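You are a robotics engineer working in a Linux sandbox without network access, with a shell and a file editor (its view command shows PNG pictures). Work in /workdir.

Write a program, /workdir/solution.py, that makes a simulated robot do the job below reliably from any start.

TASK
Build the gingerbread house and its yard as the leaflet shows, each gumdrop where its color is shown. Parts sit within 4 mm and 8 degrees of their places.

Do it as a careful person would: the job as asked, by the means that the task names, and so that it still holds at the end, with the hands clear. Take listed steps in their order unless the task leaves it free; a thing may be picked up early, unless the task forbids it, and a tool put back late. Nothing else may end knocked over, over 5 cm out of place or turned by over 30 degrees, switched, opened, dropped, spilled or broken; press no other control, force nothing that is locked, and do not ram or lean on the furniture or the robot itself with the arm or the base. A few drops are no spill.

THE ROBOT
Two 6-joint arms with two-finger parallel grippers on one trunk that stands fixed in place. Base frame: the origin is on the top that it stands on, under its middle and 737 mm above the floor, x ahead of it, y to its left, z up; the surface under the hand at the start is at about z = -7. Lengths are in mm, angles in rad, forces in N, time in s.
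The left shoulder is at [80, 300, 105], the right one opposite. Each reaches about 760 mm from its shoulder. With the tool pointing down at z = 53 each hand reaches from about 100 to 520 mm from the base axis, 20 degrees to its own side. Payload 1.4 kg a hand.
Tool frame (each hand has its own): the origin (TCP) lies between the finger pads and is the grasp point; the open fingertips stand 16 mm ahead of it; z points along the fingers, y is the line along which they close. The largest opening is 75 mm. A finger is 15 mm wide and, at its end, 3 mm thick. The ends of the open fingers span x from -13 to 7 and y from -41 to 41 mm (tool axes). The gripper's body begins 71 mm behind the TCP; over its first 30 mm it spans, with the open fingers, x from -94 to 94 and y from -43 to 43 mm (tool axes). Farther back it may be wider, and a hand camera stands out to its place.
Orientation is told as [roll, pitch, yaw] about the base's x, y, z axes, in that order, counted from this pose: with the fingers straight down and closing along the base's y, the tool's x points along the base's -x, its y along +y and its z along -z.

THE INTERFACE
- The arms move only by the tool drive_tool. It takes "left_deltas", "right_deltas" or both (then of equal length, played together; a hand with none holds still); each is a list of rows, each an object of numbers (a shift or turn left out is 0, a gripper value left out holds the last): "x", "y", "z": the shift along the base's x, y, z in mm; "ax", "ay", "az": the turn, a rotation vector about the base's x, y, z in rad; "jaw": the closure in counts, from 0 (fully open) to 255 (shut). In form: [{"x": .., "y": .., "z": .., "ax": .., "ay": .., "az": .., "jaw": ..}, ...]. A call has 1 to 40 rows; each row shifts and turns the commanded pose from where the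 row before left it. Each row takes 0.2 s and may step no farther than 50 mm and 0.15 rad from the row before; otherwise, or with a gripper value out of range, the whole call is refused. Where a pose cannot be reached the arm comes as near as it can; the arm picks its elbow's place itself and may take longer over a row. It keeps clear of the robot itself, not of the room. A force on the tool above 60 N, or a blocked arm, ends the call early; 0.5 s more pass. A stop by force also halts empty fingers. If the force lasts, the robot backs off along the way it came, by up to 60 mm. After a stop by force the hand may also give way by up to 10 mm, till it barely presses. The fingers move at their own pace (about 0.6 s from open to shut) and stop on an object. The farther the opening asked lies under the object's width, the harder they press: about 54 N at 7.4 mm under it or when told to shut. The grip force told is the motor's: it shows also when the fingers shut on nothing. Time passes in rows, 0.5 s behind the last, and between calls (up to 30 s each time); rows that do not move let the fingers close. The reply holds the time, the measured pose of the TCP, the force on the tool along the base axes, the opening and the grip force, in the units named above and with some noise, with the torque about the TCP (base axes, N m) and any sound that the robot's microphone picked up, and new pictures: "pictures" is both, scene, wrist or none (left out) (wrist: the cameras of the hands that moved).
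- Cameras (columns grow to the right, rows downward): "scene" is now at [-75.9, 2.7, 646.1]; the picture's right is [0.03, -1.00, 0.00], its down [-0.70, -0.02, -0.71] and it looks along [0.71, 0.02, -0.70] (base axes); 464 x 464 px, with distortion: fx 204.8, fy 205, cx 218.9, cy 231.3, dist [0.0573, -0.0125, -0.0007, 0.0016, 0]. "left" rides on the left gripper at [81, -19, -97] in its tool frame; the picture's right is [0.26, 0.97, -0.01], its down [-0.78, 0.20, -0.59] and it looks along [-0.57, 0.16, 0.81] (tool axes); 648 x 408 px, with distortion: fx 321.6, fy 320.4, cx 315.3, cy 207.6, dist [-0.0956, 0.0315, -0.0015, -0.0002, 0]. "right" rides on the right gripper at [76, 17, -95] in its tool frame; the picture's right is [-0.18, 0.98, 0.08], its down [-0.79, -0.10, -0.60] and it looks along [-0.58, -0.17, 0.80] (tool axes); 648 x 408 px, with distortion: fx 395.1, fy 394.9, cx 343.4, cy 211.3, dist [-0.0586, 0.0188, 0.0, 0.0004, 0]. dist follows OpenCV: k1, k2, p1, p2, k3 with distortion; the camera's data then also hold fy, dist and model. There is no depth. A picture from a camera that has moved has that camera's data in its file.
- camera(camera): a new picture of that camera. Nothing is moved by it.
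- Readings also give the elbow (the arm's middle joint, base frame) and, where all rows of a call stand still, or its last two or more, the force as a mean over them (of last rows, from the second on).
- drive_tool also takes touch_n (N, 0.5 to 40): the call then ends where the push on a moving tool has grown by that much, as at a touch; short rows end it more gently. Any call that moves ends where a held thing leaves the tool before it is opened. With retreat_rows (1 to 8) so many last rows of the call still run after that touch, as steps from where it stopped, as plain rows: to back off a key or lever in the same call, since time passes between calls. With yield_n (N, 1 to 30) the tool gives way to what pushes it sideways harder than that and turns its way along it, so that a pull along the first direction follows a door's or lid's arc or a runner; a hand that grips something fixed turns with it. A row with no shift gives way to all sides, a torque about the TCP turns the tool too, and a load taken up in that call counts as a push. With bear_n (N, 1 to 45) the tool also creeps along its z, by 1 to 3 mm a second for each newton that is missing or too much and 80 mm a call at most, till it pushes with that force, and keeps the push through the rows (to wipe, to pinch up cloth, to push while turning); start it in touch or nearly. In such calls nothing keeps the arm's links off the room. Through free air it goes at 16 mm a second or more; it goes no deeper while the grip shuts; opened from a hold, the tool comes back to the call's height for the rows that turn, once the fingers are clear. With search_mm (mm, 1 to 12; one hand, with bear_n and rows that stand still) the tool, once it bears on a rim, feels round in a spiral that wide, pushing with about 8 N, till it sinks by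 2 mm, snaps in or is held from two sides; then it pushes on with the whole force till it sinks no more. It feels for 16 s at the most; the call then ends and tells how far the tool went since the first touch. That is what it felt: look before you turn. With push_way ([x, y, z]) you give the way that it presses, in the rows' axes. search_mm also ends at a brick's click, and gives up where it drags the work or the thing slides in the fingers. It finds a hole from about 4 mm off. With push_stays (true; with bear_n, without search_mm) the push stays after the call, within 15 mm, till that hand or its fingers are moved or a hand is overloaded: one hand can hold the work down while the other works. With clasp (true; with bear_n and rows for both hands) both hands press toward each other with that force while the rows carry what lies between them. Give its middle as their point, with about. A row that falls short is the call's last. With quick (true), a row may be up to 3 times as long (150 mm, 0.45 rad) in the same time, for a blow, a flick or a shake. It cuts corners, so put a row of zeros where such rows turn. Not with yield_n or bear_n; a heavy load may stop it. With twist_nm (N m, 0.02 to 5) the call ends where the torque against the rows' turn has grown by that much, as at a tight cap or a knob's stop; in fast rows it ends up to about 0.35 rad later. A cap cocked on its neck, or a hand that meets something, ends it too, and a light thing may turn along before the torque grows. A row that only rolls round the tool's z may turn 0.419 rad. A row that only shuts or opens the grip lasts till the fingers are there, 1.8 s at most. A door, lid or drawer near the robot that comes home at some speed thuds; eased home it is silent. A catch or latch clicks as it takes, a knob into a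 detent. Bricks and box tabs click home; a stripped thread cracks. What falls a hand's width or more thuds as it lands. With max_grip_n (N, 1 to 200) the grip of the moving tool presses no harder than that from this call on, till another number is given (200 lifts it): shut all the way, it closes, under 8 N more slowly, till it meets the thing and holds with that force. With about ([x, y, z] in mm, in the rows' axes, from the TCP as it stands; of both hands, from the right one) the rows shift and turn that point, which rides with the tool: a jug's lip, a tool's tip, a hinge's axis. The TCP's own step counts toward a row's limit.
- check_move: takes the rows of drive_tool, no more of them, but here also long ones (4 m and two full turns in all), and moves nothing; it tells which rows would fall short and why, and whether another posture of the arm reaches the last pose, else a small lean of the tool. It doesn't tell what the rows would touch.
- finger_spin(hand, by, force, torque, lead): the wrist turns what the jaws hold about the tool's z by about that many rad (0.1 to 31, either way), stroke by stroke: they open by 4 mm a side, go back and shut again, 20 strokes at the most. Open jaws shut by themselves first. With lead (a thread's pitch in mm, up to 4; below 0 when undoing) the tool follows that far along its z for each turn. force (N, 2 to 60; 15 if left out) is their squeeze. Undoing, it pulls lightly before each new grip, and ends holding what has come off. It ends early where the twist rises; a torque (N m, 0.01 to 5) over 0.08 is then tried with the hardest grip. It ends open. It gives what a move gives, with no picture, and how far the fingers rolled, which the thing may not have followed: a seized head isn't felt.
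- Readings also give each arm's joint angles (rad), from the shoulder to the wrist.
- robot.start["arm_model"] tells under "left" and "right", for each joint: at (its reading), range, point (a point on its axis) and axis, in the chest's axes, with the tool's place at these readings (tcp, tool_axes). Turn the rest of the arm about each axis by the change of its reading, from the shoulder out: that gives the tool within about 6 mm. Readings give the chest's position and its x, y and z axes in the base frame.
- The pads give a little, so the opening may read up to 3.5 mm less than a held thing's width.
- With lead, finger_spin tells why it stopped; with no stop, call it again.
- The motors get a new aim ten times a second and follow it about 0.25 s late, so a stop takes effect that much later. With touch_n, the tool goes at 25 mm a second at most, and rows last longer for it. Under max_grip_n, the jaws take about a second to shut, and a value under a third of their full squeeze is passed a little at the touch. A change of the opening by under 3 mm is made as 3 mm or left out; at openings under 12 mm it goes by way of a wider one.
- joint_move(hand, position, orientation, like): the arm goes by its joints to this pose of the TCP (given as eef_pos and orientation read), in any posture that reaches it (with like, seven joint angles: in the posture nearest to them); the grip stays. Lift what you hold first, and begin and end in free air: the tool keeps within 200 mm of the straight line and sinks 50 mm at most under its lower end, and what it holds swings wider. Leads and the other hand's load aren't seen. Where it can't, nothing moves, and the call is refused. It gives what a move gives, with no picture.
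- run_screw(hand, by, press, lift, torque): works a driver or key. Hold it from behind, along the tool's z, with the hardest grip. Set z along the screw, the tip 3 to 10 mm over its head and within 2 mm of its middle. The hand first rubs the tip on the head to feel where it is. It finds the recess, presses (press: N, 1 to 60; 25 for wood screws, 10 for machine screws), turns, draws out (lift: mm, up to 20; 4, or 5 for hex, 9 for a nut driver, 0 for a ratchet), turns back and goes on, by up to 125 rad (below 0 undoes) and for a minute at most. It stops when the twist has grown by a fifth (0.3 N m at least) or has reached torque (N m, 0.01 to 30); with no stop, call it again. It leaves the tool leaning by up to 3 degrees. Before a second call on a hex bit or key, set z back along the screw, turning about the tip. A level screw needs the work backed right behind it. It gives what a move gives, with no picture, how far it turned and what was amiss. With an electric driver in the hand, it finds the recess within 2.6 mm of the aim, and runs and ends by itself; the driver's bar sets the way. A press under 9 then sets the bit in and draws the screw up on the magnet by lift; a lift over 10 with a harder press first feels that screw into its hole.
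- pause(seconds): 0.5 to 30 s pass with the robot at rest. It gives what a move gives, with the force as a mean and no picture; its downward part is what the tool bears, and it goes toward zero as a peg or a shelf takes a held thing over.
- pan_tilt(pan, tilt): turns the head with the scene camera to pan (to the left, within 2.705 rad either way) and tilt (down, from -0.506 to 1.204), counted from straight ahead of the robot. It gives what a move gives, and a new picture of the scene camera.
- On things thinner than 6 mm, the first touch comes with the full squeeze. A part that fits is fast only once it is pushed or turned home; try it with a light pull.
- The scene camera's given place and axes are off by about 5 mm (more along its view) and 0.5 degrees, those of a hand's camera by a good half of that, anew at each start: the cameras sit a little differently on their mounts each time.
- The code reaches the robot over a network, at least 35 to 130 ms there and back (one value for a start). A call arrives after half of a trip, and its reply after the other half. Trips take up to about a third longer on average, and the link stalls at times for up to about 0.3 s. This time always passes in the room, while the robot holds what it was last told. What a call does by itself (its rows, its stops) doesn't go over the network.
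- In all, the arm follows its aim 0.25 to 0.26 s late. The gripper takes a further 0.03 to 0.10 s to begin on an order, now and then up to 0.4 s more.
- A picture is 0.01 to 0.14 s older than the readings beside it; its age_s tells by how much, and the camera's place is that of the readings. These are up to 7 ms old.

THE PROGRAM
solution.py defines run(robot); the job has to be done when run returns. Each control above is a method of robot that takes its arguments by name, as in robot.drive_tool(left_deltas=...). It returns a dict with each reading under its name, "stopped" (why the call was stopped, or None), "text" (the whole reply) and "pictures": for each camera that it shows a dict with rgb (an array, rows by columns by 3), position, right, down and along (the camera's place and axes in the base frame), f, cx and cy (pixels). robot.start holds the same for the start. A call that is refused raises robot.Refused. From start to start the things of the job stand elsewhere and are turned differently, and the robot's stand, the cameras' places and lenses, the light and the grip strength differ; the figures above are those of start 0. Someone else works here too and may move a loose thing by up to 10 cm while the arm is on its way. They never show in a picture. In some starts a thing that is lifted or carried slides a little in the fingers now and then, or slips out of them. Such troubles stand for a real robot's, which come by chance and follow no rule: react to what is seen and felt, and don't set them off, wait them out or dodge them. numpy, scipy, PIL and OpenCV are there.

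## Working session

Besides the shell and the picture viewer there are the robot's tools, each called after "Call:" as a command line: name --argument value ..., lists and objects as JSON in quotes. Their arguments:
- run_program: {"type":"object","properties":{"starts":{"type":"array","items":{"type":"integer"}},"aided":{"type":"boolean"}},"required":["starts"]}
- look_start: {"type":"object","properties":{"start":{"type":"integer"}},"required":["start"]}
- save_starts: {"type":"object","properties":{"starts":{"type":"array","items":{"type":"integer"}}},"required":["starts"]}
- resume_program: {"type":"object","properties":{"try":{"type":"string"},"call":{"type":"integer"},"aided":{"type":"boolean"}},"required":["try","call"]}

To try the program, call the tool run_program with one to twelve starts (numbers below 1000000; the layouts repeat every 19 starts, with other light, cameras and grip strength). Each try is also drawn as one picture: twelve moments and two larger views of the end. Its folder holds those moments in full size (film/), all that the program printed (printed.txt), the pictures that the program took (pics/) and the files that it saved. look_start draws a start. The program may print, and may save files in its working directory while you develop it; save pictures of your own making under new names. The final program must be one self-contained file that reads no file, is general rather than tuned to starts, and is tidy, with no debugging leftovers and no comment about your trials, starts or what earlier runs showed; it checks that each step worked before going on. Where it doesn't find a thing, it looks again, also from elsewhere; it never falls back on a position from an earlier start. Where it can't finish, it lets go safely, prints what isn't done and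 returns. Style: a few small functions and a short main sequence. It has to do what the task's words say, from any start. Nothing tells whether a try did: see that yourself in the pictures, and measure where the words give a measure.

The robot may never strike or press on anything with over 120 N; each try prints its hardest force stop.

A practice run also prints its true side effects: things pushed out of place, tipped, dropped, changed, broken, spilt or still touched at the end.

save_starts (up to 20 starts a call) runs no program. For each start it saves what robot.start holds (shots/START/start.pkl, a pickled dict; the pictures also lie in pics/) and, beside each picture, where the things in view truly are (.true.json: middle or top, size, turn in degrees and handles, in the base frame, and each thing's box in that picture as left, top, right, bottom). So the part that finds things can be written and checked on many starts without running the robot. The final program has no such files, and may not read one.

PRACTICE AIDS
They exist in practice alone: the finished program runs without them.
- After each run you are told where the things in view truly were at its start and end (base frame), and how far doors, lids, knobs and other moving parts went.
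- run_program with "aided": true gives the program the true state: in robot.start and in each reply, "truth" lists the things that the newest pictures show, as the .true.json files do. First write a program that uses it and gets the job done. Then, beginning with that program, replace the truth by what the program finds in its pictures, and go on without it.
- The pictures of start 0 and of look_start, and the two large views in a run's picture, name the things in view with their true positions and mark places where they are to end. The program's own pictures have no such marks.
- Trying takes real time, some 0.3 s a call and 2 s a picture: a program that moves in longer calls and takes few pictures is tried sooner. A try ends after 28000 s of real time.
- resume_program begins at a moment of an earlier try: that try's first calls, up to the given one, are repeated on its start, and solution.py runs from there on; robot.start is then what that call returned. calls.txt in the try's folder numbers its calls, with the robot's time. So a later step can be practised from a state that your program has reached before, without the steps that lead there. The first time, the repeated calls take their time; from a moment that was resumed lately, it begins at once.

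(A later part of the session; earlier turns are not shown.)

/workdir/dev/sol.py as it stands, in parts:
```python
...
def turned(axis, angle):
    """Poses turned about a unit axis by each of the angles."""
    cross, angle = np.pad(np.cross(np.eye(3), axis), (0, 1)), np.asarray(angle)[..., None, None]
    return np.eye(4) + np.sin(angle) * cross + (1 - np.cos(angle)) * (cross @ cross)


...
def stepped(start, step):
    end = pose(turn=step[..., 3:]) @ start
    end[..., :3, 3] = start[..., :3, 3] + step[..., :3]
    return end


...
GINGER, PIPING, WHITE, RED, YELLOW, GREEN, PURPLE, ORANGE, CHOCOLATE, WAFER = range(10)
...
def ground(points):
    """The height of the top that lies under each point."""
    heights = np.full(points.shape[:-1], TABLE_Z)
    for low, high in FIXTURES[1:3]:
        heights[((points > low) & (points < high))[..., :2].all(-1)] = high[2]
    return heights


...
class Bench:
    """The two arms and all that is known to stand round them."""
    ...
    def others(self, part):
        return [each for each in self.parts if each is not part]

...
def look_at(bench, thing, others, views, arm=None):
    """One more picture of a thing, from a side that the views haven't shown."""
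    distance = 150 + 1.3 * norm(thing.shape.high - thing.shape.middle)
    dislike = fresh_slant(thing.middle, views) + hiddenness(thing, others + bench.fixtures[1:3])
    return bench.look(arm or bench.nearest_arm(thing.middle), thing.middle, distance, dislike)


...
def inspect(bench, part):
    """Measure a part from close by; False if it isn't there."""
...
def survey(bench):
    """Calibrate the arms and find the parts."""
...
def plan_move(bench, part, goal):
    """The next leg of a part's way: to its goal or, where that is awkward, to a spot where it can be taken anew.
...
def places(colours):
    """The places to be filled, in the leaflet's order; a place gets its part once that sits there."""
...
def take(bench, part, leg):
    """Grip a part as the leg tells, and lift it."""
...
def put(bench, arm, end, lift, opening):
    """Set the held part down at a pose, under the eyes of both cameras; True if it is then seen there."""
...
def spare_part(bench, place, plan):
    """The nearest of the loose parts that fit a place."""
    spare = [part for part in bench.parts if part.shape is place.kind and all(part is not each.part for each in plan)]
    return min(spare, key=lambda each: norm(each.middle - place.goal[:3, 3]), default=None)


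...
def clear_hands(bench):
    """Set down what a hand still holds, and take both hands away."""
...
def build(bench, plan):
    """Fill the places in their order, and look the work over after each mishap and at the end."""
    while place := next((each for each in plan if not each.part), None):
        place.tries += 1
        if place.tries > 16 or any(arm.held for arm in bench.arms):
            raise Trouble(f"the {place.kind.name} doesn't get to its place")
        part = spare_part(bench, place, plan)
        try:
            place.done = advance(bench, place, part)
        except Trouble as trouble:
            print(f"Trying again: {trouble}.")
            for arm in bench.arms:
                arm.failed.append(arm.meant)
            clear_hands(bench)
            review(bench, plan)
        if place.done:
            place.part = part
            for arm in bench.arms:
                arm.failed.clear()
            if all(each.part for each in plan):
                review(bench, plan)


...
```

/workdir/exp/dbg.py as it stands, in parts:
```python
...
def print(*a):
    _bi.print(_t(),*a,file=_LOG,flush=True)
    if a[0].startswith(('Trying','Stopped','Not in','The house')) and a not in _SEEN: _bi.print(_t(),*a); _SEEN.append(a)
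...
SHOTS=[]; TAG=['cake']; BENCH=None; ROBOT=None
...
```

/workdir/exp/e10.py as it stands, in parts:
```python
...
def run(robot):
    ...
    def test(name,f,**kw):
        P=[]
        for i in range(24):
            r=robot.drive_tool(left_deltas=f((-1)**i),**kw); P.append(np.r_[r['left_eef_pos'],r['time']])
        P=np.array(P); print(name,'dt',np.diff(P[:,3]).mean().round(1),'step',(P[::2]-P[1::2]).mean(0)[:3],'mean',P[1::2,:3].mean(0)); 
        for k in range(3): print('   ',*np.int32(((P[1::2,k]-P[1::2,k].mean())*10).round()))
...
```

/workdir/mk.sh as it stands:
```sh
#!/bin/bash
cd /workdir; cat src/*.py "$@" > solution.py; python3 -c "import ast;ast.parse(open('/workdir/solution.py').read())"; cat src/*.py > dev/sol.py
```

View /workdir/tmp/a.png

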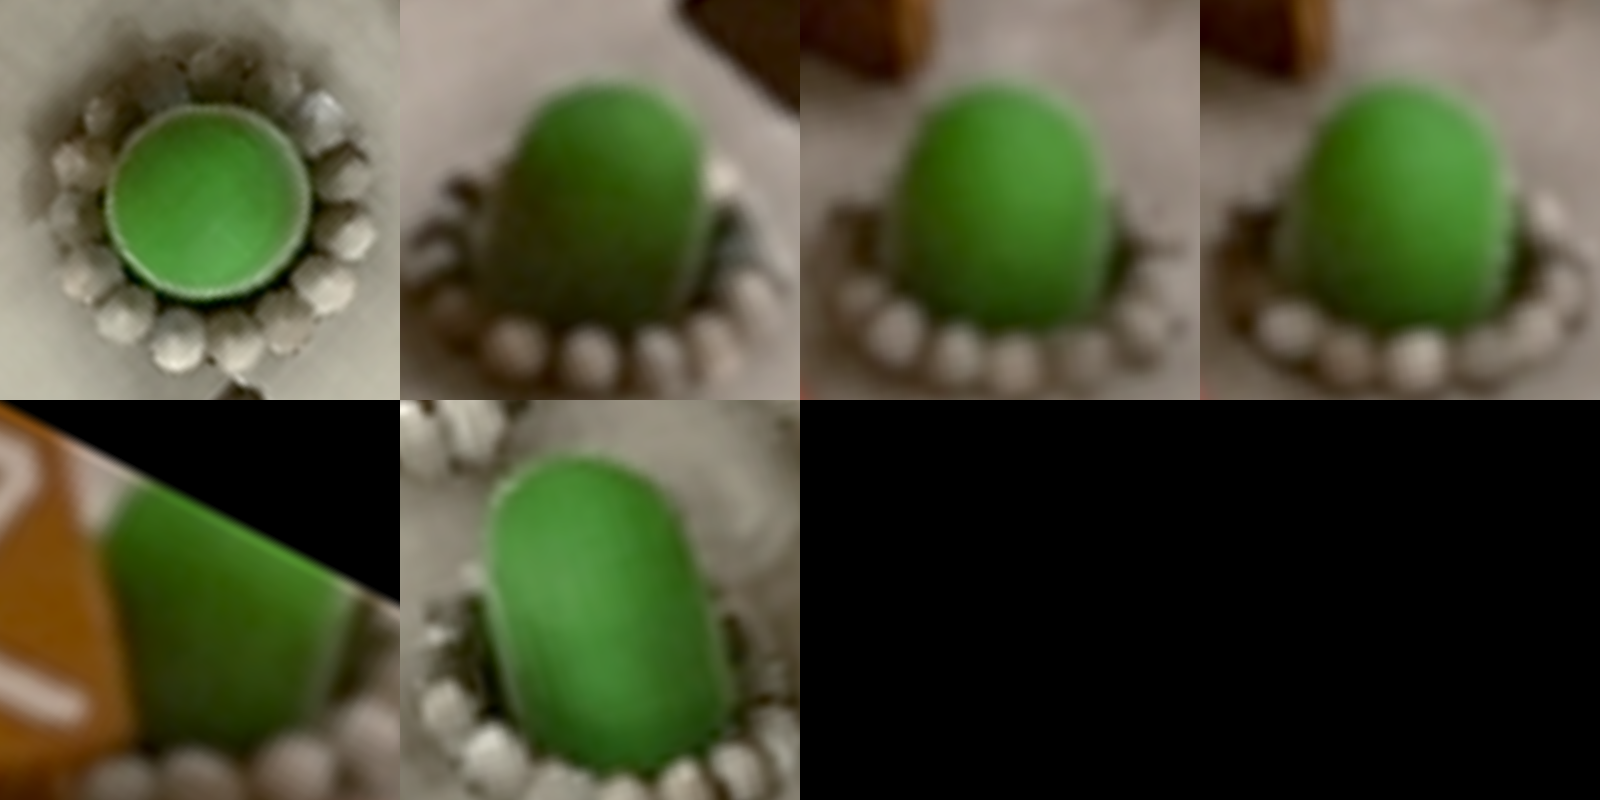

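```bash
cd /workdir && ls runs/054_start301/film; ls runs/054_start301/pics | tail -5; cat src/35_kit*; cat src/75_goals*
```

```text
00_0s.png
01_66s.png
02_121s.png
03_209s.png
04_334s.png
05_464s.png
06_707s.png
07_925s.png
08_1143s.png
09_1415s.png
10_1656s.png
11_1949s.png
995_left.png
998_right.json
998_right.png
999_left.json
999_left.png
# ---------------------------------------------------------------- the kit

WOOD_Z, TABLE_Z = -8.0, -20.0
# The robot's trunk and an arm's foot, and the boxes in the base frame that the robot keeps its arms out of.
TRUNK = np.array([((-200, -60, -20), (0, 60, 800)), ((-60, -45, -20), (56, 45, 155)), ((-150, -60, 560), (40, 60, 800))])
FOOT = np.array([((20, -35, -20), (95, 35, 140)), ((20, -110, -20), (99, 110, 1))])
GUARDED = [*TRUNK] + [((20, y - half, -20), (x, y + half, top))
                      for y in (300, -300) for x, half, top in ((118, 42, 140), (102, 115, 56))]
ROOM_WALLS = [((-700, 540, -20), (900, 700, 900)), ((350, -900, -20), (800, 700, 900))]
FIXTURES = [((-600, -900, -200), (600, 900, -20)), ((-125, -424, -50), (193, 424, -8)), ((-110.7, -130, -50), (110.7, 130, 0))]
RACKS = ([((x + side - 3, near, -20), (x + side + 3, far, 4)) for x, side in grid((-64, 4.5, 71.5, 138.5), (-6.5, 6.5))
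          for near, far in ((203, 261), (346, 385))]
         + [((x - 25, y - 4, -20), (x + 25, y + 4, 0.5)) for x, y in grid((-63, 22), (-193, -261))]
         + [((96, y - 4, -20), (125, y + 4, 0.5)) for y in (-203, -251)] + [((111, -346, -20), (131, -326, 4))])
STOCK = [((-150, 125, -20), (200, 480, 100)), ((-200, -520, -20), (220, 0, 35))]
LEAFLET = pose((203, 0, TABLE_Z), 0.61 * Y)


class Kind(Shape):
    """The shape of a part, with the stances in which it rests on a level top."""

    def __init__(self, name, tilts, *solids):
        super().__init__(*solids)
        self.name = name
        turns = turned(Y, np.radians(tilts)) @ pose(-self.middle)
        self.stances = pose(-carry(turns, self.edges[:, :3]).min(1) * Z) @ turns


def plate(name, half_outline, marks):
    """An upright piece of gingerbread that faces along x."""
    return Kind(name, (0, 90), Slab([mirrored(half_outline)], 6, GINGER, np.eye(4)[:, [1, 2, 0, 3]], marks))


def window(x, y, half_x, half_y):
    panes = [rectangle(x + i * (half_x - 0.65), y + j * (half_y - 0.65), half_x / 2 - 1.1, half_y / 2 - 1.1)
             for i, j in grid((0.5, -0.5), (0.5, -0.5))]
    return [(PIPING, rectangle(x, y, half_x, half_y))] + [(WAFER, pane) for pane in panes]


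GABLE = plate("gable", [(63.7, 0), (63.7, 59.5), (57.6, 64.4), (52.6, 58), (43.7, 66), (42.6, 64), (42.6, 31.8), (35.1, 31.8),
               (35.1, 71.2), (33.5, 75.8), (10.3, 96.1), (2.6, 96.1), (2.6, 104.5), (1.6, 106.7)],
              [(PIPING, rectangle(0, 27.9, 13.8, 20.1)), (RED, rectangle(0, 27.9, 12.1, 18.4)), *window(0, 68.55, 9, 8.75)]
              + [(PIPING, stroke((side * 12.1, 9.5), (-side * 12.1, 46.3), 1.1)) for side in (1, -1)]
              + [(PIPING, circle(side * (9.1 + 5.4 * i), 90.8 - 4.83 * i, 1.8)) for side in (1, -1) for i in range(5)])
WALL = plate("wall", [(35.5, 0), (36.7, 5), (36.7, 32), (44.3, 32), (44.3, 5), (45.5, 0), (57.8, 0), (57.8, 63.6)],
             window(16.95, 31.4, 10.05, 11.8) + window(-16.95, 31.4, 10.05, 11.8))
FENCE = plate("fence", [(31.8, 0), (31.8, 25), (27.3, 30.8), (22.65, 25), (22.65, 19.3), (18.3, 19.3), (18.3, 25), (13.65, 30.8),
               (9, 25), (9, 19.3), (4.65, 19.3), (4.65, 25), (0.1, 30.8)],
              [(PIPING, rectangle(13.65 * i, 15.5, 1.2, 11.3)) for i in range(-2, 3)] + [(PIPING, rectangle(0, 13.8, 30.4, 0.9))])
TREE = plate("tree", [(10.6, 0), (10.6, 13.6), (21.2, 13.6), (11.3, 32.6), (16.3, 32.6), (7.5, 49.6), (11.2, 49.6), (0.1, 69)],
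             [(GREEN, mirrored([(18.5, 14.6), (9, 32.6), (14, 33), (5.2, 49.6), (8.9, 50), (0, 65)]))]
             + [(PIPING, circle(x, y, 2.3)) for x, y in mirrored([(8.5, 20.2), (0, 24.4), (4.2, 38.3), (0, 54)])])
LATTICE = [(PIPING, stroke((x - 7.24, y - side * 6.25), (x + 7.24, y + side * 6.25), 1.3))
           for x, y, side in grid(np.arange(-3.5, 4) * 14.48, np.arange(-1.5, 2) * 12.5, (1, -1))]
ROOF = Kind("roof", [0], Slab([rectangle(0, 0, 59.4, 26.9)], 6, GINGER, pose(3 * Z), LATTICE, sides=[1]),
            Spun([(9.8, 5), (9.8, 18.3)], WHITE), Spun([(10.5, 10.5), (10.5, 13.8)], RED))
RIDGE = Kind("ridge", [0], Slab([rectangle(0, 0, 57.8, 10.5)] + [circle(x, 0, 4.3) for x in (-40.5, 0, 40.5)],
                                8.7, CHOCOLATE, pose(4.35 * Z)))
CHIMNEY = Kind("chimney", (0, 88, 180), Spun([(2.8, 0), (3.65, 2), (3.65, 11.2), (9.35, 11.2), (9.35, 39)], WAFER),
               Spun([(10.3, 38), (10.3, 41.3)], WHITE))
CHIMNEY.skin[CHIMNEY.skin[:, 7] == WHITE, 6] *= 8  # Only its cap tells it from wood in the shade.
PUMPKIN = Kind("pumpkin", [0], Spun([(7, 0), (11.5, 3), (13.5, 7), (13.9, 10), (13.4, 14), (11, 18), (6, 20.5)], ORANGE),
                Spun([(2, 19), (2, 25.5)], GREEN))
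GUMDROPS = {colour: Kind(name + " gumdrop", (0, 92), Spun([(8.2, 0), (8, 7), (7.5, 11), (6, 15.5), (3, 18)], colour))
            for colour, name in {RED: "red", YELLOW: "yellow", GREEN: "green", PURPLE: "purple"}.items()}
KIT = [ROOF, ROOF, GABLE, GABLE, WALL, WALL, RIDGE, TREE, TREE, FENCE, FENCE, PUMPKIN, *GUMDROPS.values(), CHIMNEY]


def places(colours):
    """The places to be filled, in the leaflet's order; a place gets its part once that sits there."""
    def at(x, y, z=0.0):
        return pose((x, y, z))

    sides = (1, -1)
    goals = ([(GABLE, at(x, 0)) for x in GABLE_X]
             + [(WALL, at(HOUSE_X, side * 38.85) @ turned(Z, np.pi / 2)) for side in sides[::-1]]
             + [(ROOF, at(HOUSE_X, side * 32.6, 76) @ turned(X, side * np.radians(-42))) for side in sides]
             + [(RIDGE, pose(RIDGE_AT)), (CHIMNEY, at(HOUSE_X, 0, 93.6))]
             + [(kind, at(x, side * y)) for kind, (x, y) in ((FENCE, FENCE_AT), (TREE, TREE_AT)) for side in sides]
             + [(PUMPKIN, at(*PUMPKIN_AT))] + [(GUMDROPS[colour], at(*spot)) for colour, spot in zip(colours, GUMDROPS_AT)])
    return [SimpleNamespace(kind=kind, goal=goal, part=None, done=False, tries=0) for kind, goal in goals]
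```

```bash
cd /workdir && sed -n 1,222p src/15_shape.py | awk '/^class Spun/,/^class Block/' ; awk '/^class Shape/,0' src/15_shape.py | head -80; cat src/20_view*; ls exp
```

```text
class Spun(Solid):
    """A profile of radii and heights, spun round its frame's z."""

    def __init__(self, profile, colour, frame=np.eye(4)):
        super().__init__([mirrored(profile)], frame)
        points, normals, lengths = walk(self.rings[0], 2.0)
        turns, step = walk(self.rings[0], np.inf)[1], np.pi / 16
        skin, edges = [], []
        for angle in np.arange(0, np.pi, step):
            left, here, right = ([[np.cos(a), np.sin(a), 0], Z] for a in (angle - step / 2, angle, angle + step / 2))
            areas = (lengths * abs(points[:, 0]) * step)[:, None]
            skin.append(table(points @ here, normals @ here, areas, colour))
            edges.append(table(points @ here, normals @ left, normals @ right, normals[:, ::-1] * (-1, 1) @ here, colour))
            edges.append(table(self.rings[0] @ here, turns @ here, np.roll(turns, 1, 0) @ here, np.cross(*here), colour))
        self.skin, self.edges = self.placed(skin, 1), self.placed(edges, 3)

    def distance(self, points):
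        return sample(self.field, self.on_canvas(np.stack([norm(points[..., :2], axis=-1), points[..., 2]], -1)))


class Shape:
    """Solids that are joined into one thing. Its skin is shuffled, with points near edges rather first."""

    def __init__(self, *solids):
        self.solids = solids
        skin, edges = np.vstack([solid.skin for solid in solids]), np.vstack([solid.edges for solid in solids])
        self.low, self.high = edges[:, :3].min(0), edges[:, :3].max(0)
        self.middle = (self.low + self.high) / 2
        skin = skin[self.distance(skin[:, :3] + 0.8 * skin[:, 3:6]) > 0.2]
        self.skin = skin[np.argsort(RANDOM.random(len(skin)) * (3 + KDTree(edges[:, :3]).query(skin[:, :3])[0]))]
        self.edges = edges[self.distance(edges[:, :3] + unit(edges[:, 3:6] + edges[:, 6:9])) > 0.2]

    def distance(self, points):
        return np.min([solid.distance(carry(inv(solid.frame), points)) for solid in self.solids], 0)

    def beyond(self, points):
        """How far points lie outside the shape's box, at least."""
        return np.maximum.reduce([abs(points[..., i] - self.middle[i]) - (self.high[i] - self.middle[i]) for i in range(3)])

    def hides(self, points, eye):
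        """Whether the shape lies between each point and the eye."""
        ways = unit(eye - points) + 1e-9
        crossings = (np.array([self.low, self.high])[:, None] - points) / ways
        enter = crossings.min(0).max(1).clip(0.5)
        leave = np.minimum(crossings.max(0).min(1), norm(eye - points, axis=1))
        hit = enter < leave
        if hit.any():
            depths = np.linspace(enter[hit], leave[hit], 18)[1:-1, :, None]
            hit[hit] = self.distance(points[hit] + depths * ways[hit]).min(0) < -0.3
        return hit

    def contour(self, eye):
        """The edges that show from the eye: points, tangents, outward vectors (zero on creases) and colours."""
        points, first, second, tangents, colours = np.split(self.edges, [3, 6, 9, 12], 1)
        ways = unit(eye - points)
        facing, bend = np.array([(first * ways).sum(1), (second * ways).sum(1)]), (first * second).sum(1)
        rim = facing.prod(0) < 0
        crease, mark = (facing.min(0) > 0.12) & (bend < 0.6), (facing.min(0) > 0.3) & (bend > 0.99999) & (first != second).any(1)
        keep = rim | crease | mark
        outward = rim[:, None] * (first + second) + mark[:, None] * unit(second - first)
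        return points[keep], tangents[keep], outward[keep], np.int32(colours[keep, 0])


class Thing:
    """A shape at a pose."""

    def __init__(self, shape, frame=np.eye(4)):
        self.shape, self.pose, self.fit = shape, frame, None

    @property
    def middle(self):
        return carry(self.pose, self.shape.middle)[0]

    def hides(self, points, eye):
        return self.shape.hides(carry(inv(self.pose), points), carry(inv(self.pose), eye))


def clearance(things, centres, radii, enough=25.0):
    """The least gap between each set of balls and the things, told up to a gap that is enough."""
    sets = centres.reshape((-1,) + centres.shape[-2:])
    radii, gaps = np.broadcast_to(radii, sets.shape[1]), np.full(len(sets), float(enough))
    middles = sets.mean(0)
    reaches = norm(sets - middles, axis=2).max(0) + radii + enough
    for thing in things:
        balls = np.flatnonzero(thing.shape.beyond(carry(inv(thing.pose), middles)) < reaches)
        local = carry(inv(thing.pose), sets[:, balls].reshape(-1, 3)).reshape(len(sets), -1, 3)
        rows, columns = np.nonzero(thing.shape.beyond(local) < radii[balls] + gaps[:, None].clip(0))
        if len(rows):
            np.minimum.at(gaps, rows, thing.shape.distance(local[rows, columns]) - radii[balls[columns]])
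    return gaps.reshape(centres.shape[:-2])


def mirrored(half):
    """A ring from its right half, given from the bottom up."""
    return np.r_[half, np.multiply(half, (-1, 1))[::-1]]


def rectangle(x, y, half_x, half_y):
    return mirrored([(half_x, -half_y), (half_x, half_y)]) + (x, y)


def circle(x, y, radius):
    """A clockwise ring, as a hole needs it."""
    angles = np.arange(16) * np.pi / 8
    return np.c_[x + radius * np.sin(angles), y + radius * np.cos(angles)]


def stroke(start, end, width):
    across = unit(np.subtract(end, start))[::-1] * (width / 2, -width / 2)
    return np.array([start + across, end + across, end - across, start - across])


class Block(Shape):
class Shape:
    """Solids that are joined into one thing. Its skin is shuffled, with points near edges rather first."""

    def __init__(self, *solids):
        self.solids = solids
        skin, edges = np.vstack([solid.skin for solid in solids]), np.vstack([solid.edges for solid in solids])
        self.low, self.high = edges[:, :3].min(0), edges[:, :3].max(0)
        self.middle = (self.low + self.high) / 2
        skin = skin[self.distance(skin[:, :3] + 0.8 * skin[:, 3:6]) > 0.2]
        self.skin = skin[np.argsort(RANDOM.random(len(skin)) * (3 + KDTree(edges[:, :3]).query(skin[:, :3])[0]))]
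        self.edges = edges[self.distance(edges[:, :3] + unit(edges[:, 3:6] + edges[:, 6:9])) > 0.2]

    def distance(self, points):
        return np.min([solid.distance(carry(inv(solid.frame), points)) for solid in self.solids], 0)

    def beyond(self, points):
        """How far points lie outside the shape's box, at least."""
        return np.maximum.reduce([abs(points[..., i] - self.middle[i]) - (self.high[i] - self.middle[i]) for i in range(3)])

    def hides(self, points, eye):
        """Whether the shape lies between each point and the eye."""
        ways = unit(eye - points) + 1e-9
        crossings = (np.array([self.low, self.high])[:, None] - points) / ways
        enter = crossings.min(0).max(1).clip(0.5)
        leave = np.minimum(crossings.max(0).min(1), norm(eye - points, axis=1))
        hit = enter < leave
        if hit.any():
            depths = np.linspace(enter[hit], leave[hit], 18)[1:-1, :, None]
            hit[hit] = self.distance(points[hit] + depths * ways[hit]).min(0) < -0.3
        return hit

    def contour(self, eye):
        """The edges that show from the eye: points, tangents, outward vectors (zero on creases) and colours."""
        points, first, second, tangents, colours = np.split(self.edges, [3, 6, 9, 12], 1)
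        ways = unit(eye - points)
        facing, bend = np.array([(first * ways).sum(1), (second * ways).sum(1)]), (first * second).sum(1)
        rim = facing.prod(0) < 0
        crease, mark = (facing.min(0) > 0.12) & (bend < 0.6), (facing.min(0) > 0.3) & (bend > 0.99999) & (first != second).any(1)
        keep = rim | crease | mark
        outward = rim[:, None] * (first + second) + mark[:, None] * unit(second - first)
        return points[keep], tangents[keep], outward[keep], np.int32(colours[keep, 0])


class Thing:
    """A shape at a pose."""

    def __init__(self, shape, frame=np.eye(4)):
        self.shape, self.pose, self.fit = shape, frame, None

    @property
    def middle(self):
        return carry(self.pose, self.shape.middle)[0]

    def hides(self, points, eye):
        return self.shape.hides(carry(inv(self.pose), points), carry(inv(self.pose), eye))


def clearance(things, centres, radii, enough=25.0):
    """The least gap between each set of balls and the things, told up to a gap that is enough."""
    sets = centres.reshape((-1,) + centres.shape[-2:])
    radii, gaps = np.broadcast_to(radii, sets.shape[1]), np.full(len(sets), float(enough))
    middles = sets.mean(0)
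    reaches = norm(sets - middles, axis=2).max(0) + radii + enough
    for thing in things:
        balls = np.flatnonzero(thing.shape.beyond(carry(inv(thing.pose), middles)) < reaches)
        local = carry(inv(thing.pose), sets[:, balls].reshape(-1, 3)).reshape(len(sets), -1, 3)
        rows, columns = np.nonzero(thing.shape.beyond(local) < radii[balls] + gaps[:, None].clip(0))
        if len(rows):
            np.minimum.at(gaps, rows, thing.shape.distance(local[rows, columns]) - radii[balls[columns]])
    return gaps.reshape(centres.shape[:-2])


def mirrored(half):
    """A ring from its right half, given from the bottom up."""
    return np.r_[half, np.multiply(half, (-1, 1))[::-1]]


def rectangle(x, y, half_x, half_y):
    return mirrored([(half_x, -half_y), (half_x, half_y)]) + (x, y)

# ---------------------------------------------------------------- pictures

# The usual tone of each colour, and how far it spreads.
PALETTE = {GINGER: ((0.61, 4.0, 4.35), (0.12, 0.32, 0.6)), WHITE: ((0.4, 2.9, 6.3), (2.3, 0.35, 0.55)),
           RED: ((0.1, 4.8, 4.35), (0.17, 0.45, 0.5)), YELLOW: ((1.36, 4.9, 4.5), (0.08, 0.38, 0.55)),
           GREEN: ((2.2, 4.6, 3.85), (0.26, 0.5, 0.65)), PURPLE: ((-0.87, 4.15, 4.2), (0.25, 0.45, 0.65)),
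           ORANGE: ((0.64, 5.05, 5.0), (0.11, 0.37, 0.75)), CHOCOLATE: ((0.64, 3.65, 4.0), (0.14, 0.28, 0.3)),
           WAFER: ((1.02, 4.5, 4.15), (0.07, 0.2, 0.6))}


def ramp(values, zero, one):
    return ((values - zero) / (one - zero)).clip(0, 1)


def tones_of(log):
    """Hue and the logarithms of chroma and brightness, from the logarithms of red, green and blue."""
    red, green, blue = np.moveaxis(np.exp(log), -1, 0)
    chroma = (red - green + 1j * (green - blue)) * np.complex64(np.exp(-1j))
    return np.stack([np.angle(chroma) + 1, np.log(abs(chroma) + 8), np.log(np.maximum.reduce([red, green, blue]))], -1)


def likeness(tones, usual, spread):
    return np.exp(5 - (tones - np.float32(usual)) ** 2 @ (0.5 / np.float32(spread) ** 2))


class View:
    """A picture, freed of its lens's distortion, with its camera's pose, which may be off by so many pixels of slack."""

    def __init__(self, picture):
        axes = Rotation.from_matrix(np.transpose([picture["right"], picture["down"], picture["along"]]))
        self.pose = self.reading = pose(picture["position"], axes.as_rotvec())
        self.lens = np.array([[picture["f"], 0, picture["cx"]], [0, picture.get("fy", picture["f"]), picture["cy"]], Z])
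        size, distortion = picture["rgb"].shape[1::-1], np.array(picture.get("dist", np.zeros(5)), float)
        source = cv2.initUndistortRectifyMap(self.lens, distortion, None, self.lens, size, cv2.CV_32FC2)[0]
        self.rgb = cv2.remap(picture["rgb"], source, None, cv2.INTER_CUBIC, borderMode=cv2.BORDER_REPLICATE)
        self.log = np.log(cv2.GaussianBlur(np.float32(self.rgb), (0, 0), 0.7) + 10)
        self.free = np.pad(np.float32(((source > 0) & (source < size)).all(2))[3:-3, 3:-3], 3)
        self.cast, self.backdrop, self.slack = np.zeros(3), None, 1.8

    @cached_property
    def colours(self):
        """For each colour of the kit, how well each pixel matches it, from 0 to 1."""
        tones, (wood, top) = tones_of(self.log - np.float32(self.cast)), self.backdrop
        bare = 1 + likeness(tones, wood, (0.04, 0.11, 0.2)) + likeness(tones, top, (0.4, 0.12, 0.4))
        tones[..., 0] -= 0.4 * (wood[0] - 1)
        found = {colour: 1 - bare / (bare + likeness(tones, *tone)) for colour, tone in PALETTE.items()}
        iced = cv2.morphologyEx(np.maximum(found[GINGER], found[GREEN]), cv2.MORPH_CLOSE, np.ones((7, 7)))
        pale_spot = ramp(cv2.morphologyEx(self.log.min(2), cv2.MORPH_TOPHAT, np.ones((61, 61))), -0.75, 0.5)
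        return {**found, GINGER: np.maximum(found[GINGER], 0.9 * iced * (1 - found[GREEN])),
                PIPING: np.maximum(iced, 0.5 * found[WHITE]),
                WHITE: np.sqrt(found[WHITE]) * pale_spot * (1 - 0.5 * cv2.blur(found[WHITE], (121, 121)))}

    @cached_property
    def over_table(self):
        rays = grid(*map(np.arange, self.free.shape), [1])[:, [1, 0, 2]] @ inv(self.lens).T @ self.pose[:3, :3].T
        met = self.eye + rays * ((self.eye[2] - TABLE_Z) / (-rays[:, 2:]).clip(1e-3))
        leaflet = (met[:, 0] > 205) & (abs(met[:, 1]) < 230)
        return np.float32((abs(met[:, :2]) < (300, 600)).all(1) & ~leaflet).reshape(self.free.shape)

    @property
    def eye(self):
        return self.pose[:3, 3]

    def pixels(self, points, frame=np.eye(4)):
        """Where points that are given in a frame (or in each of many) show."""
        matrix = (self.lens @ (inv(self.pose) @ frame)[..., :3, :]).astype(points.dtype)
        seen = matrix[..., :3] @ np.swapaxes(points, -1, -2) + matrix[..., 3:]
        return np.swapaxes(seen[..., :2, :] / np.maximum(seen[..., 2:, :], 1e-3), -1, -2)

    def slopes(self, points, pivot):
        """How the points' pixels move with each of the six small motions of the pivot frame."""
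        steps = np.diag([1e-2] * 3 + [1e-4] * 3)
        moved = self.pixels(points, pivot @ pose(steps[:, :3], steps[:, 3:]) @ inv(pivot))
        return np.moveaxis(moved - self.pixels(points), 0, -1) / steps.diagonal()

    def cover(self, corners):
        """Mark the picture as hidden behind a convex body."""
        corners = corners[(corners - self.eye) @ self.pose[:3, 2] > 8]
        if len(corners):
            outline = cv2.convexHull(np.int32(self.pixels(corners).round()))
            cv2.fillConvexPoly(self.free, outline, 0)
            cv2.polylines(self.free, [outline], True, 0, 7)

    def unexplained(self, things):
        """The mask of the pixels that look at the work area and show neither a hand nor one of the things."""
        mask = self.free * self.over_table
        for thing in things:
            depth = (thing.middle - self.eye) @ self.pose[:3, 2]
            columns, rows = np.int32(self.pixels(thing.shape.skin[:, :3], thing.pose).clip(0, np.subtract(mask.shape[::-1], 1))).T
            dots, size = np.zeros(mask.shape, np.uint8), int(2 * self.lens[0, 0] / max(depth, 60)) * 2 + 1
            dots[rows, columns] = self.free[rows, columns]
            mask[cv2.dilate(dots, np.ones((size, size))) > 0] = 0
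        return mask

    def shows(self, points, things=()):
        """Whether each point is in the picture, and hidden neither by a hand nor by one of the things."""
        shown = sample(self.free, self.pixels(points)) > 0.99
        for thing in things:
            shown[shown] = ~thing.hides(points[shown], self.eye)
        return shown


askew.py
common.py
dbg.py
e1.py
e10.py
e11.py
e2.py
e3.py
e4.py
e5.py
e6.py
e7.py
e8.py
e9.py
jaw.py
jaw2.py
log.py
probe.py
rec.py
```

```bash
cd /workdir && cat > exp/lean.py <<'E'


def _truth(name):
    for s in SHOTS[::-1][:3]:
        for t in s['truth'] or []:
            if name in t['name']: return t
def main(robot):
    bench=Bench(robot); survey(bench)
    rng=np.random.default_rng(int(abs(robot.start['left_eef_pos'][0])*10))
    for place in places((RED,GREEN,YELLOW,PURPLE))[12:]:
        part=spare_part(bench,place,[])
        for k in range(4):
            try:
                if not inspect(bench,part): break
                leg=plan_move(bench,part,place.goal); take(bench,part,leg)
                there=ground(leg.end[:3,3])==0; end=leg.end
                if there:
                    d=turned(Z,rng.uniform(0,6.28))[:3,0]
                    end=stepped(end,np.r_[rng.uniform(1.2,2.2)*d+1.5*Z,rng.uniform(.12,.2)*np.cross(d,Z)])
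                put(bench,leg.arm,end,leg.lifts[1],leg.opening)
                if there:
                    clear_hands(bench); TAG[0]='lean '+part.shape.name; views=[]
                    for _ in range(5): views.append(look_at(bench,part,bench.others(part),views))
                    t=_truth(part.shape.name); print('Trying LEAN',part.shape.name,t and (t['centre'],t['tilt'])); break
            except Trouble as e:
                print('Trying again',str(e)); clear_hands(bench)
    clear_hands(bench)
E
./mk.sh exp/dbg.py exp/lean.py
```

```text
(no output)
```

Call:
run_program --starts '[310,311,312,313]' --aided true

```text
start 310: the program ran to its end; ended at 1114 s after 552 calls; force stops 0; side effects: none; picture: runs/055_start310/film.png
truly, at the start (base frame, mm): gingerbread gable middle [333.0, 216.0, 56.0], turned 90.0 degrees; gingerbread wall middle [214.0, 206.0, 34.0], turned -88.0 degrees; gingerbread fence middle [328.0, 342.0, 18.0], turned 89.0 degrees; gingerbread tree middle [213.0, 340.0, 37.0], turned 91.0 degrees; gingerbread roof middle [234.0, -250.0, 20.0], turned 98.0 degrees; gingerbread gable middle [433.0, 201.0, 56.0], turned 96.0 degrees; gingerbread wall middle [281.0, 207.0, 34.0], turned 91.0 degrees; gingerbread fence middle [414.0, 342.0, 18.0], turned 90.0 degrees; gingerbread tree middle [294.0, 328.0, 37.0], turned 99.0 degrees; gingerbread roof middle [319.0, -236.0, 20.0], turned 98.0 degrees; chocolate ridge middle [384.0, -253.0, 15.0], turned 87.0 degrees; wafer chimney middle [175.0, -246.0, 23.0], turned -81.0 degrees; red gumdrop middle [489.0, -395.0, -1.0], turned -93.0 degrees; yellow gumdrop middle [453.0, -165.0, 12.0], turned 102.0 degrees; purple gumdrop middle [425.0, -249.0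, 12.0], turned 40.0 degrees; marzipan pumpkin middle [164.0, -459.0, 5.0], turned 146.0 degrees
truly, at the end (base frame, mm): gingerbread gable middle [333.0, 216.0, 56.0], turned 90.0 degrees; gingerbread wall middle [214.0, 206.0, 34.0], turned -88.0 degrees; gingerbread fence middle [328.0, 342.0, 18.0], turned 89.0 degrees; gingerbread tree middle [213.0, 340.0, 37.0], turned 91.0 degrees; gingerbread roof middle [234.0, -250.0, 20.0], turned 98.0 degrees; gingerbread gable middle [433.0, 201.0, 56.0], turned 96.0 degrees; gingerbread wall middle [281.0, 207.0, 34.0], turned 91.0 degrees; gingerbread fence middle [414.0, 342.0, 18.0], turned 90.0 degrees; gingerbread tree middle [294.0, 328.0, 37.0], turned 99.0 degrees; gingerbread roof middle [319.0, -236.0, 20.0], turned 98.0 degrees; chocolate ridge middle [384.0, -253.0, 15.0], turned 87.0 degrees; wafer chimney middle [175.0, -246.0, 23.0], turned -81.0 degrees; red gumdrop middle [230.0, -5.0, 19.0], turned -11.0 degrees; green gumdrop middle [231.0, -43.0, 21.0], turned -16.0 degrees; yellow gumdrop middle [194.0, -4.0, 19.0], turned -44.0 degrees; purple gumdrop middle [194.0, -42.0, 19.0], turned 106.0 degrees
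[169] Trying LEAN pumpkin None
[348] Trying LEAN red gumdrop ([230.0, -5.0, 19.0], 0)
[405] Trying LEAN green gumdrop ([232.0, -43.0, 21.0], 14)
[480] Trying LEAN yellow gumdrop ([194.0, -4.0, 19.0], 0)
[551] Trying LEAN purple gumdrop ([194.0, -42.0, 19.0], 0)

start 311: the program ran to its end; ended at 1212 s after 585 calls; force stops 0; side effects: none; picture: runs/055_start311/film.png
truly, at the start (base frame, mm): gingerbread gable middle [388.0, 158.0, 63.0], turned 85.0 degrees; gingerbread wall middle [285.0, 166.0, 41.0], turned 81.0 degrees; gingerbread fence middle [390.0, 306.0, 25.0], turned 100.0 degrees; gingerbread tree middle [262.0, 339.0, 44.0], turned 87.0 degrees; gingerbread roof middle [254.0, -271.0, 27.0], turned 89.0 degrees; gingerbread gable middle [491.0, 160.0, 63.0], turned 95.0 degrees; gingerbread wall middle [320.0, 169.0, 41.0], turned 90.0 degrees; gingerbread fence middle [459.0, 310.0, 25.0], turned 73.0 degrees; gingerbread tree middle [344.0, 309.0, 44.0], turned 87.0 degrees; gingerbread roof middle [344.0, -294.0, 27.0], turned 91.0 degrees; chocolate ridge middle [431.0, -284.0, 22.0], turned 82.0 degrees; wafer chimney middle [188.0, -329.0, 30.0], turned 130.0 degrees; red gumdrop middle [480.0, -445.0, 18.0], turned -43.0 degrees; yellow gumdrop middle [402.0, -467.0, 18.0], turned -4.0 degrees; purple gumdrop middle [361.0, -379.0, 18.0], turned 143.0 degrees; marzipan pumpkin middle [294.0, -407.0, 22.0], turned 162.0 degrees
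truly, at the end (base frame, mm): gingerbread gable middle [388.0, 158.0, 63.0], turned 85.0 degrees; gingerbread wall middle [285.0, 166.0, 41.0], turned 81.0 degrees; gingerbread fence middle [390.0, 306.0, 25.0], turned 100.0 degrees; gingerbread tree middle [262.0, 339.0, 44.0], turned 87.0 degrees; gingerbread roof middle [254.0, -271.0, 27.0], turned 89.0 degrees; gingerbread gable middle [491.0, 160.0, 63.0], turned 95.0 degrees; gingerbread wall middle [320.0, 169.0, 41.0], turned 90.0 degrees; gingerbread fence middle [459.0, 310.0, 25.0], turned 73.0 degrees; gingerbread tree middle [344.0, 309.0, 44.0], turned 87.0 degrees; gingerbread roof middle [344.0, -294.0, 27.0], turned 91.0 degrees; chocolate ridge middle [431.0, -284.0, 22.0], turned 82.0 degrees; wafer chimney middle [188.0, -329.0, 30.0], turned 130.0 degrees; red gumdrop middle [270.0, -40.0, 26.0], turned -121.0 degrees; green gumdrop middle [266.0, -80.0, 26.0], turned -90.0 degrees; yellow gumdrop middle [232.0, -39.0, 26.0], turned 78.0 degrees; purple gumdrop middle [231.0, -77.0, 26.0], turned 42.0 degrees
[173] Trying LEAN pumpkin ([269.0, -140.0, 30.0], 0)
[252] Trying LEAN red gumdrop ([270.0, -40.0, 26.0], 0)
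[461] Trying LEAN green gumdrop ([266.0, -80.0, 26.0], 0)
[524] Trying LEAN yellow gumdrop ([232.0, -39.0, 26.0], 0)
[584] Trying LEAN purple gumdrop ([231.0, -77.0, 26.0], 0)

start 312: the program ran to its end; ended at 818 s after 395 calls; force stops 0; side effects: none; picture: runs/055_start312/film.png
truly, at the start (base frame, mm): gingerbread gable middle [356.0, 233.0, 61.0], turned 91.0 degrees; gingerbread wall middle [220.0, 232.0, 39.0], turned 91.0 degrees; gingerbread fence middle [341.0, 352.0, 23.0], turned 94.0 degrees; gingerbread roof middle [241.0, -235.0, 25.0], turned 103.0 degrees; gingerbread gable middle [424.0, 234.0, 61.0], turned 91.0 degrees; gingerbread wall middle [288.0, 233.0, 39.0], turned -90.0 degrees; gingerbread fence middle [437.0, 360.0, 23.0], turned 89.0 degrees; gingerbread tree middle [268.0, 390.0, 42.0], turned 86.0 degrees; gingerbread roof middle [325.0, -217.0, 25.0], turned 88.0 degrees; chocolate ridge middle [395.0, -211.0, 20.0], turned 101.0 degrees; red gumdrop middle [414.0, -374.0, 16.0], turned -27.0 degrees; green gumdrop middle [466.0, -234.0, 16.0], turned -44.0 degrees; purple gumdrop middle [318.0, -410.0, 16.0], turned -164.0 degrees; pastry work board middle [320.0, 0.0, 8.0], turned -89.0 degrees; gingerbread house leaflet middle [593.0, 27.0, 127.0], turned -89.0 degrees; iced cake board middle [286.0, -1.0, 15.0], turned -89.0 degrees
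truly, at the end (base frame, mm): gingerbread gable middle [356.0, 233.0, 61.0], turned 91.0 degrees; gingerbread wall middle [220.0, 232.0, 39.0], turned 91.0 degrees; gingerbread fence middle [341.0, 352.0, 23.0], turned 94.0 degrees; gingerbread tree middle [198.0, 375.0, 42.0], turned 81.0 degrees; gingerbread roof middle [241.0, -235.0, 25.0], turned 103.0 degrees; gingerbread gable middle [424.0, 234.0, 61.0], turned 91.0 degrees; gingerbread wall middle [288.0, 233.0, 39.0], turned -90.0 degrees; gingerbread fence middle [437.0, 360.0, 23.0], turned 89.0 degrees; gingerbread tree middle [268.0, 390.0, 42.0], turned 86.0 degrees; gingerbread roof middle [325.0, -217.0, 25.0], turned 88.0 degrees; chocolate ridge middle [395.0, -211.0, 20.0], turned 101.0 degrees; wafer chimney middle [250.0, -441.0, 16.0], turned -74.0 degrees; red gumdrop middle [236.0, 18.0, 24.0], turned -134.0 degrees; green gumdrop middle [236.0, -21.0, 24.0], turned -3.0 degrees; yellow gumdrop middle [199.0, 18.0, 24.0], turned -148.0 degrees; purple gumdrop middle [200.0, -22.0, 24.0], turned 107.0 degrees
[152] Trying LEAN pumpkin ([243.0, -81.0, 30.0], 16)
[217] Trying LEAN red gumdrop ([236.0, 18.0, 24.0], 0)
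[278] Trying LEAN green gumdrop ([237.0, -21.0, 24.0], 0)
[338] Trying LEAN yellow gumdrop ([199.0, 18.0, 24.0], 0)
[394] Trying LEAN purple gumdrop ([200.0, -22.0, 24.0], 0)

start 313: the program ran to its end; ended at 1013 s after 468 calls; force stops 0; side effects: none; picture: runs/055_start313/film.png
truly, at the start (base frame, mm): gingerbread gable middle [450.0, 278.0, 60.0], turned 84.0 degrees; gingerbread wall middle [329.0, 284.0, 39.0], turned 83.0 degrees; gingerbread fence middle [484.0, 406.0, 22.0], turned 99.0 degrees; gingerbread tree middle [354.0, 423.0, 42.0], turned 70.0 degrees; gingerbread roof middle [275.0, -144.0, 25.0], turned 89.0 degrees; gingerbread gable middle [516.0, 271.0, 60.0], turned 84.0 degrees; gingerbread wall middle [363.0, 290.0, 39.0], turned 85.0 degrees; gingerbread fence middle [531.0, 403.0, 22.0], turned 84.0 degrees; gingerbread tree middle [397.0, 409.0, 42.0], turned 80.0 degrees; gingerbread roof middle [360.0, -151.0, 25.0], turned 73.0 degrees; chocolate ridge middle [446.0, -163.0, 20.0], turned -124.0 degrees; wafer chimney middle [365.0, -251.0, 28.0], turned 99.0 degrees; red gumdrop middle [515.0, -151.0, 16.0], turned -157.0 degrees; green gumdrop middle [193.0, -86.0, 3.0], turned -99.0 degrees; yellow gumdrop middle [427.0, -353.0, 16.0], turned 66.0 degrees; purple gumdrop middle [484.0, -273.0, 16.0], turned -121.0 degrees
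truly, at the end (base frame, mm): gingerbread gable middle [450.0, 278.0, 60.0], turned 84.0 degrees; gingerbread wall middle [329.0, 284.0, 39.0], turned 83.0 degrees; gingerbread fence middle [484.0, 406.0, 22.0], turned 99.0 degrees; gingerbread tree middle [354.0, 423.0, 42.0], turned 70.0 degrees; gingerbread roof middle [275.0, -144.0, 25.0], turned 89.0 degrees; gingerbread gable middle [516.0, 271.0, 60.0], turned 84.0 degrees; gingerbread wall middle [363.0, 290.0, 39.0], turned 85.0 degrees; gingerbread fence middle [531.0, 403.0, 22.0], turned 84.0 degrees; gingerbread tree middle [397.0, 409.0, 42.0], turned 80.0 degrees; gingerbread roof middle [360.0, -151.0, 25.0], turned 73.0 degrees; chocolate ridge middle [446.0, -163.0, 20.0], turned -124.0 degrees; wafer chimney middle [365.0, -251.0, 28.0], turned 99.0 degrees; red gumdrop middle [309.0, 82.0, 24.0], turned -88.0 degrees; green gumdrop middle [305.0, 45.0, 24.0], turned -141.0 degrees; yellow gumdrop middle [273.0, 87.0, 24.0], turned -80.0 degrees; purple gumdrop middle [268.0, 49.0, 24.0], turned -63.0 degrees
[150] Trying LEAN pumpkin None
[206] Trying LEAN red gumdrop ([309.0, 82.0, 24.0], 0)
[338] Trying LEAN green gumdrop ([305.0, 45.0, 24.0], 0)
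[398] Trying LEAN yellow gumdrop ([273.0, 87.0, 24.0], 0)
[467] Trying LEAN purple gumdrop ([268.0, 49.0, 24.0], 0)
```

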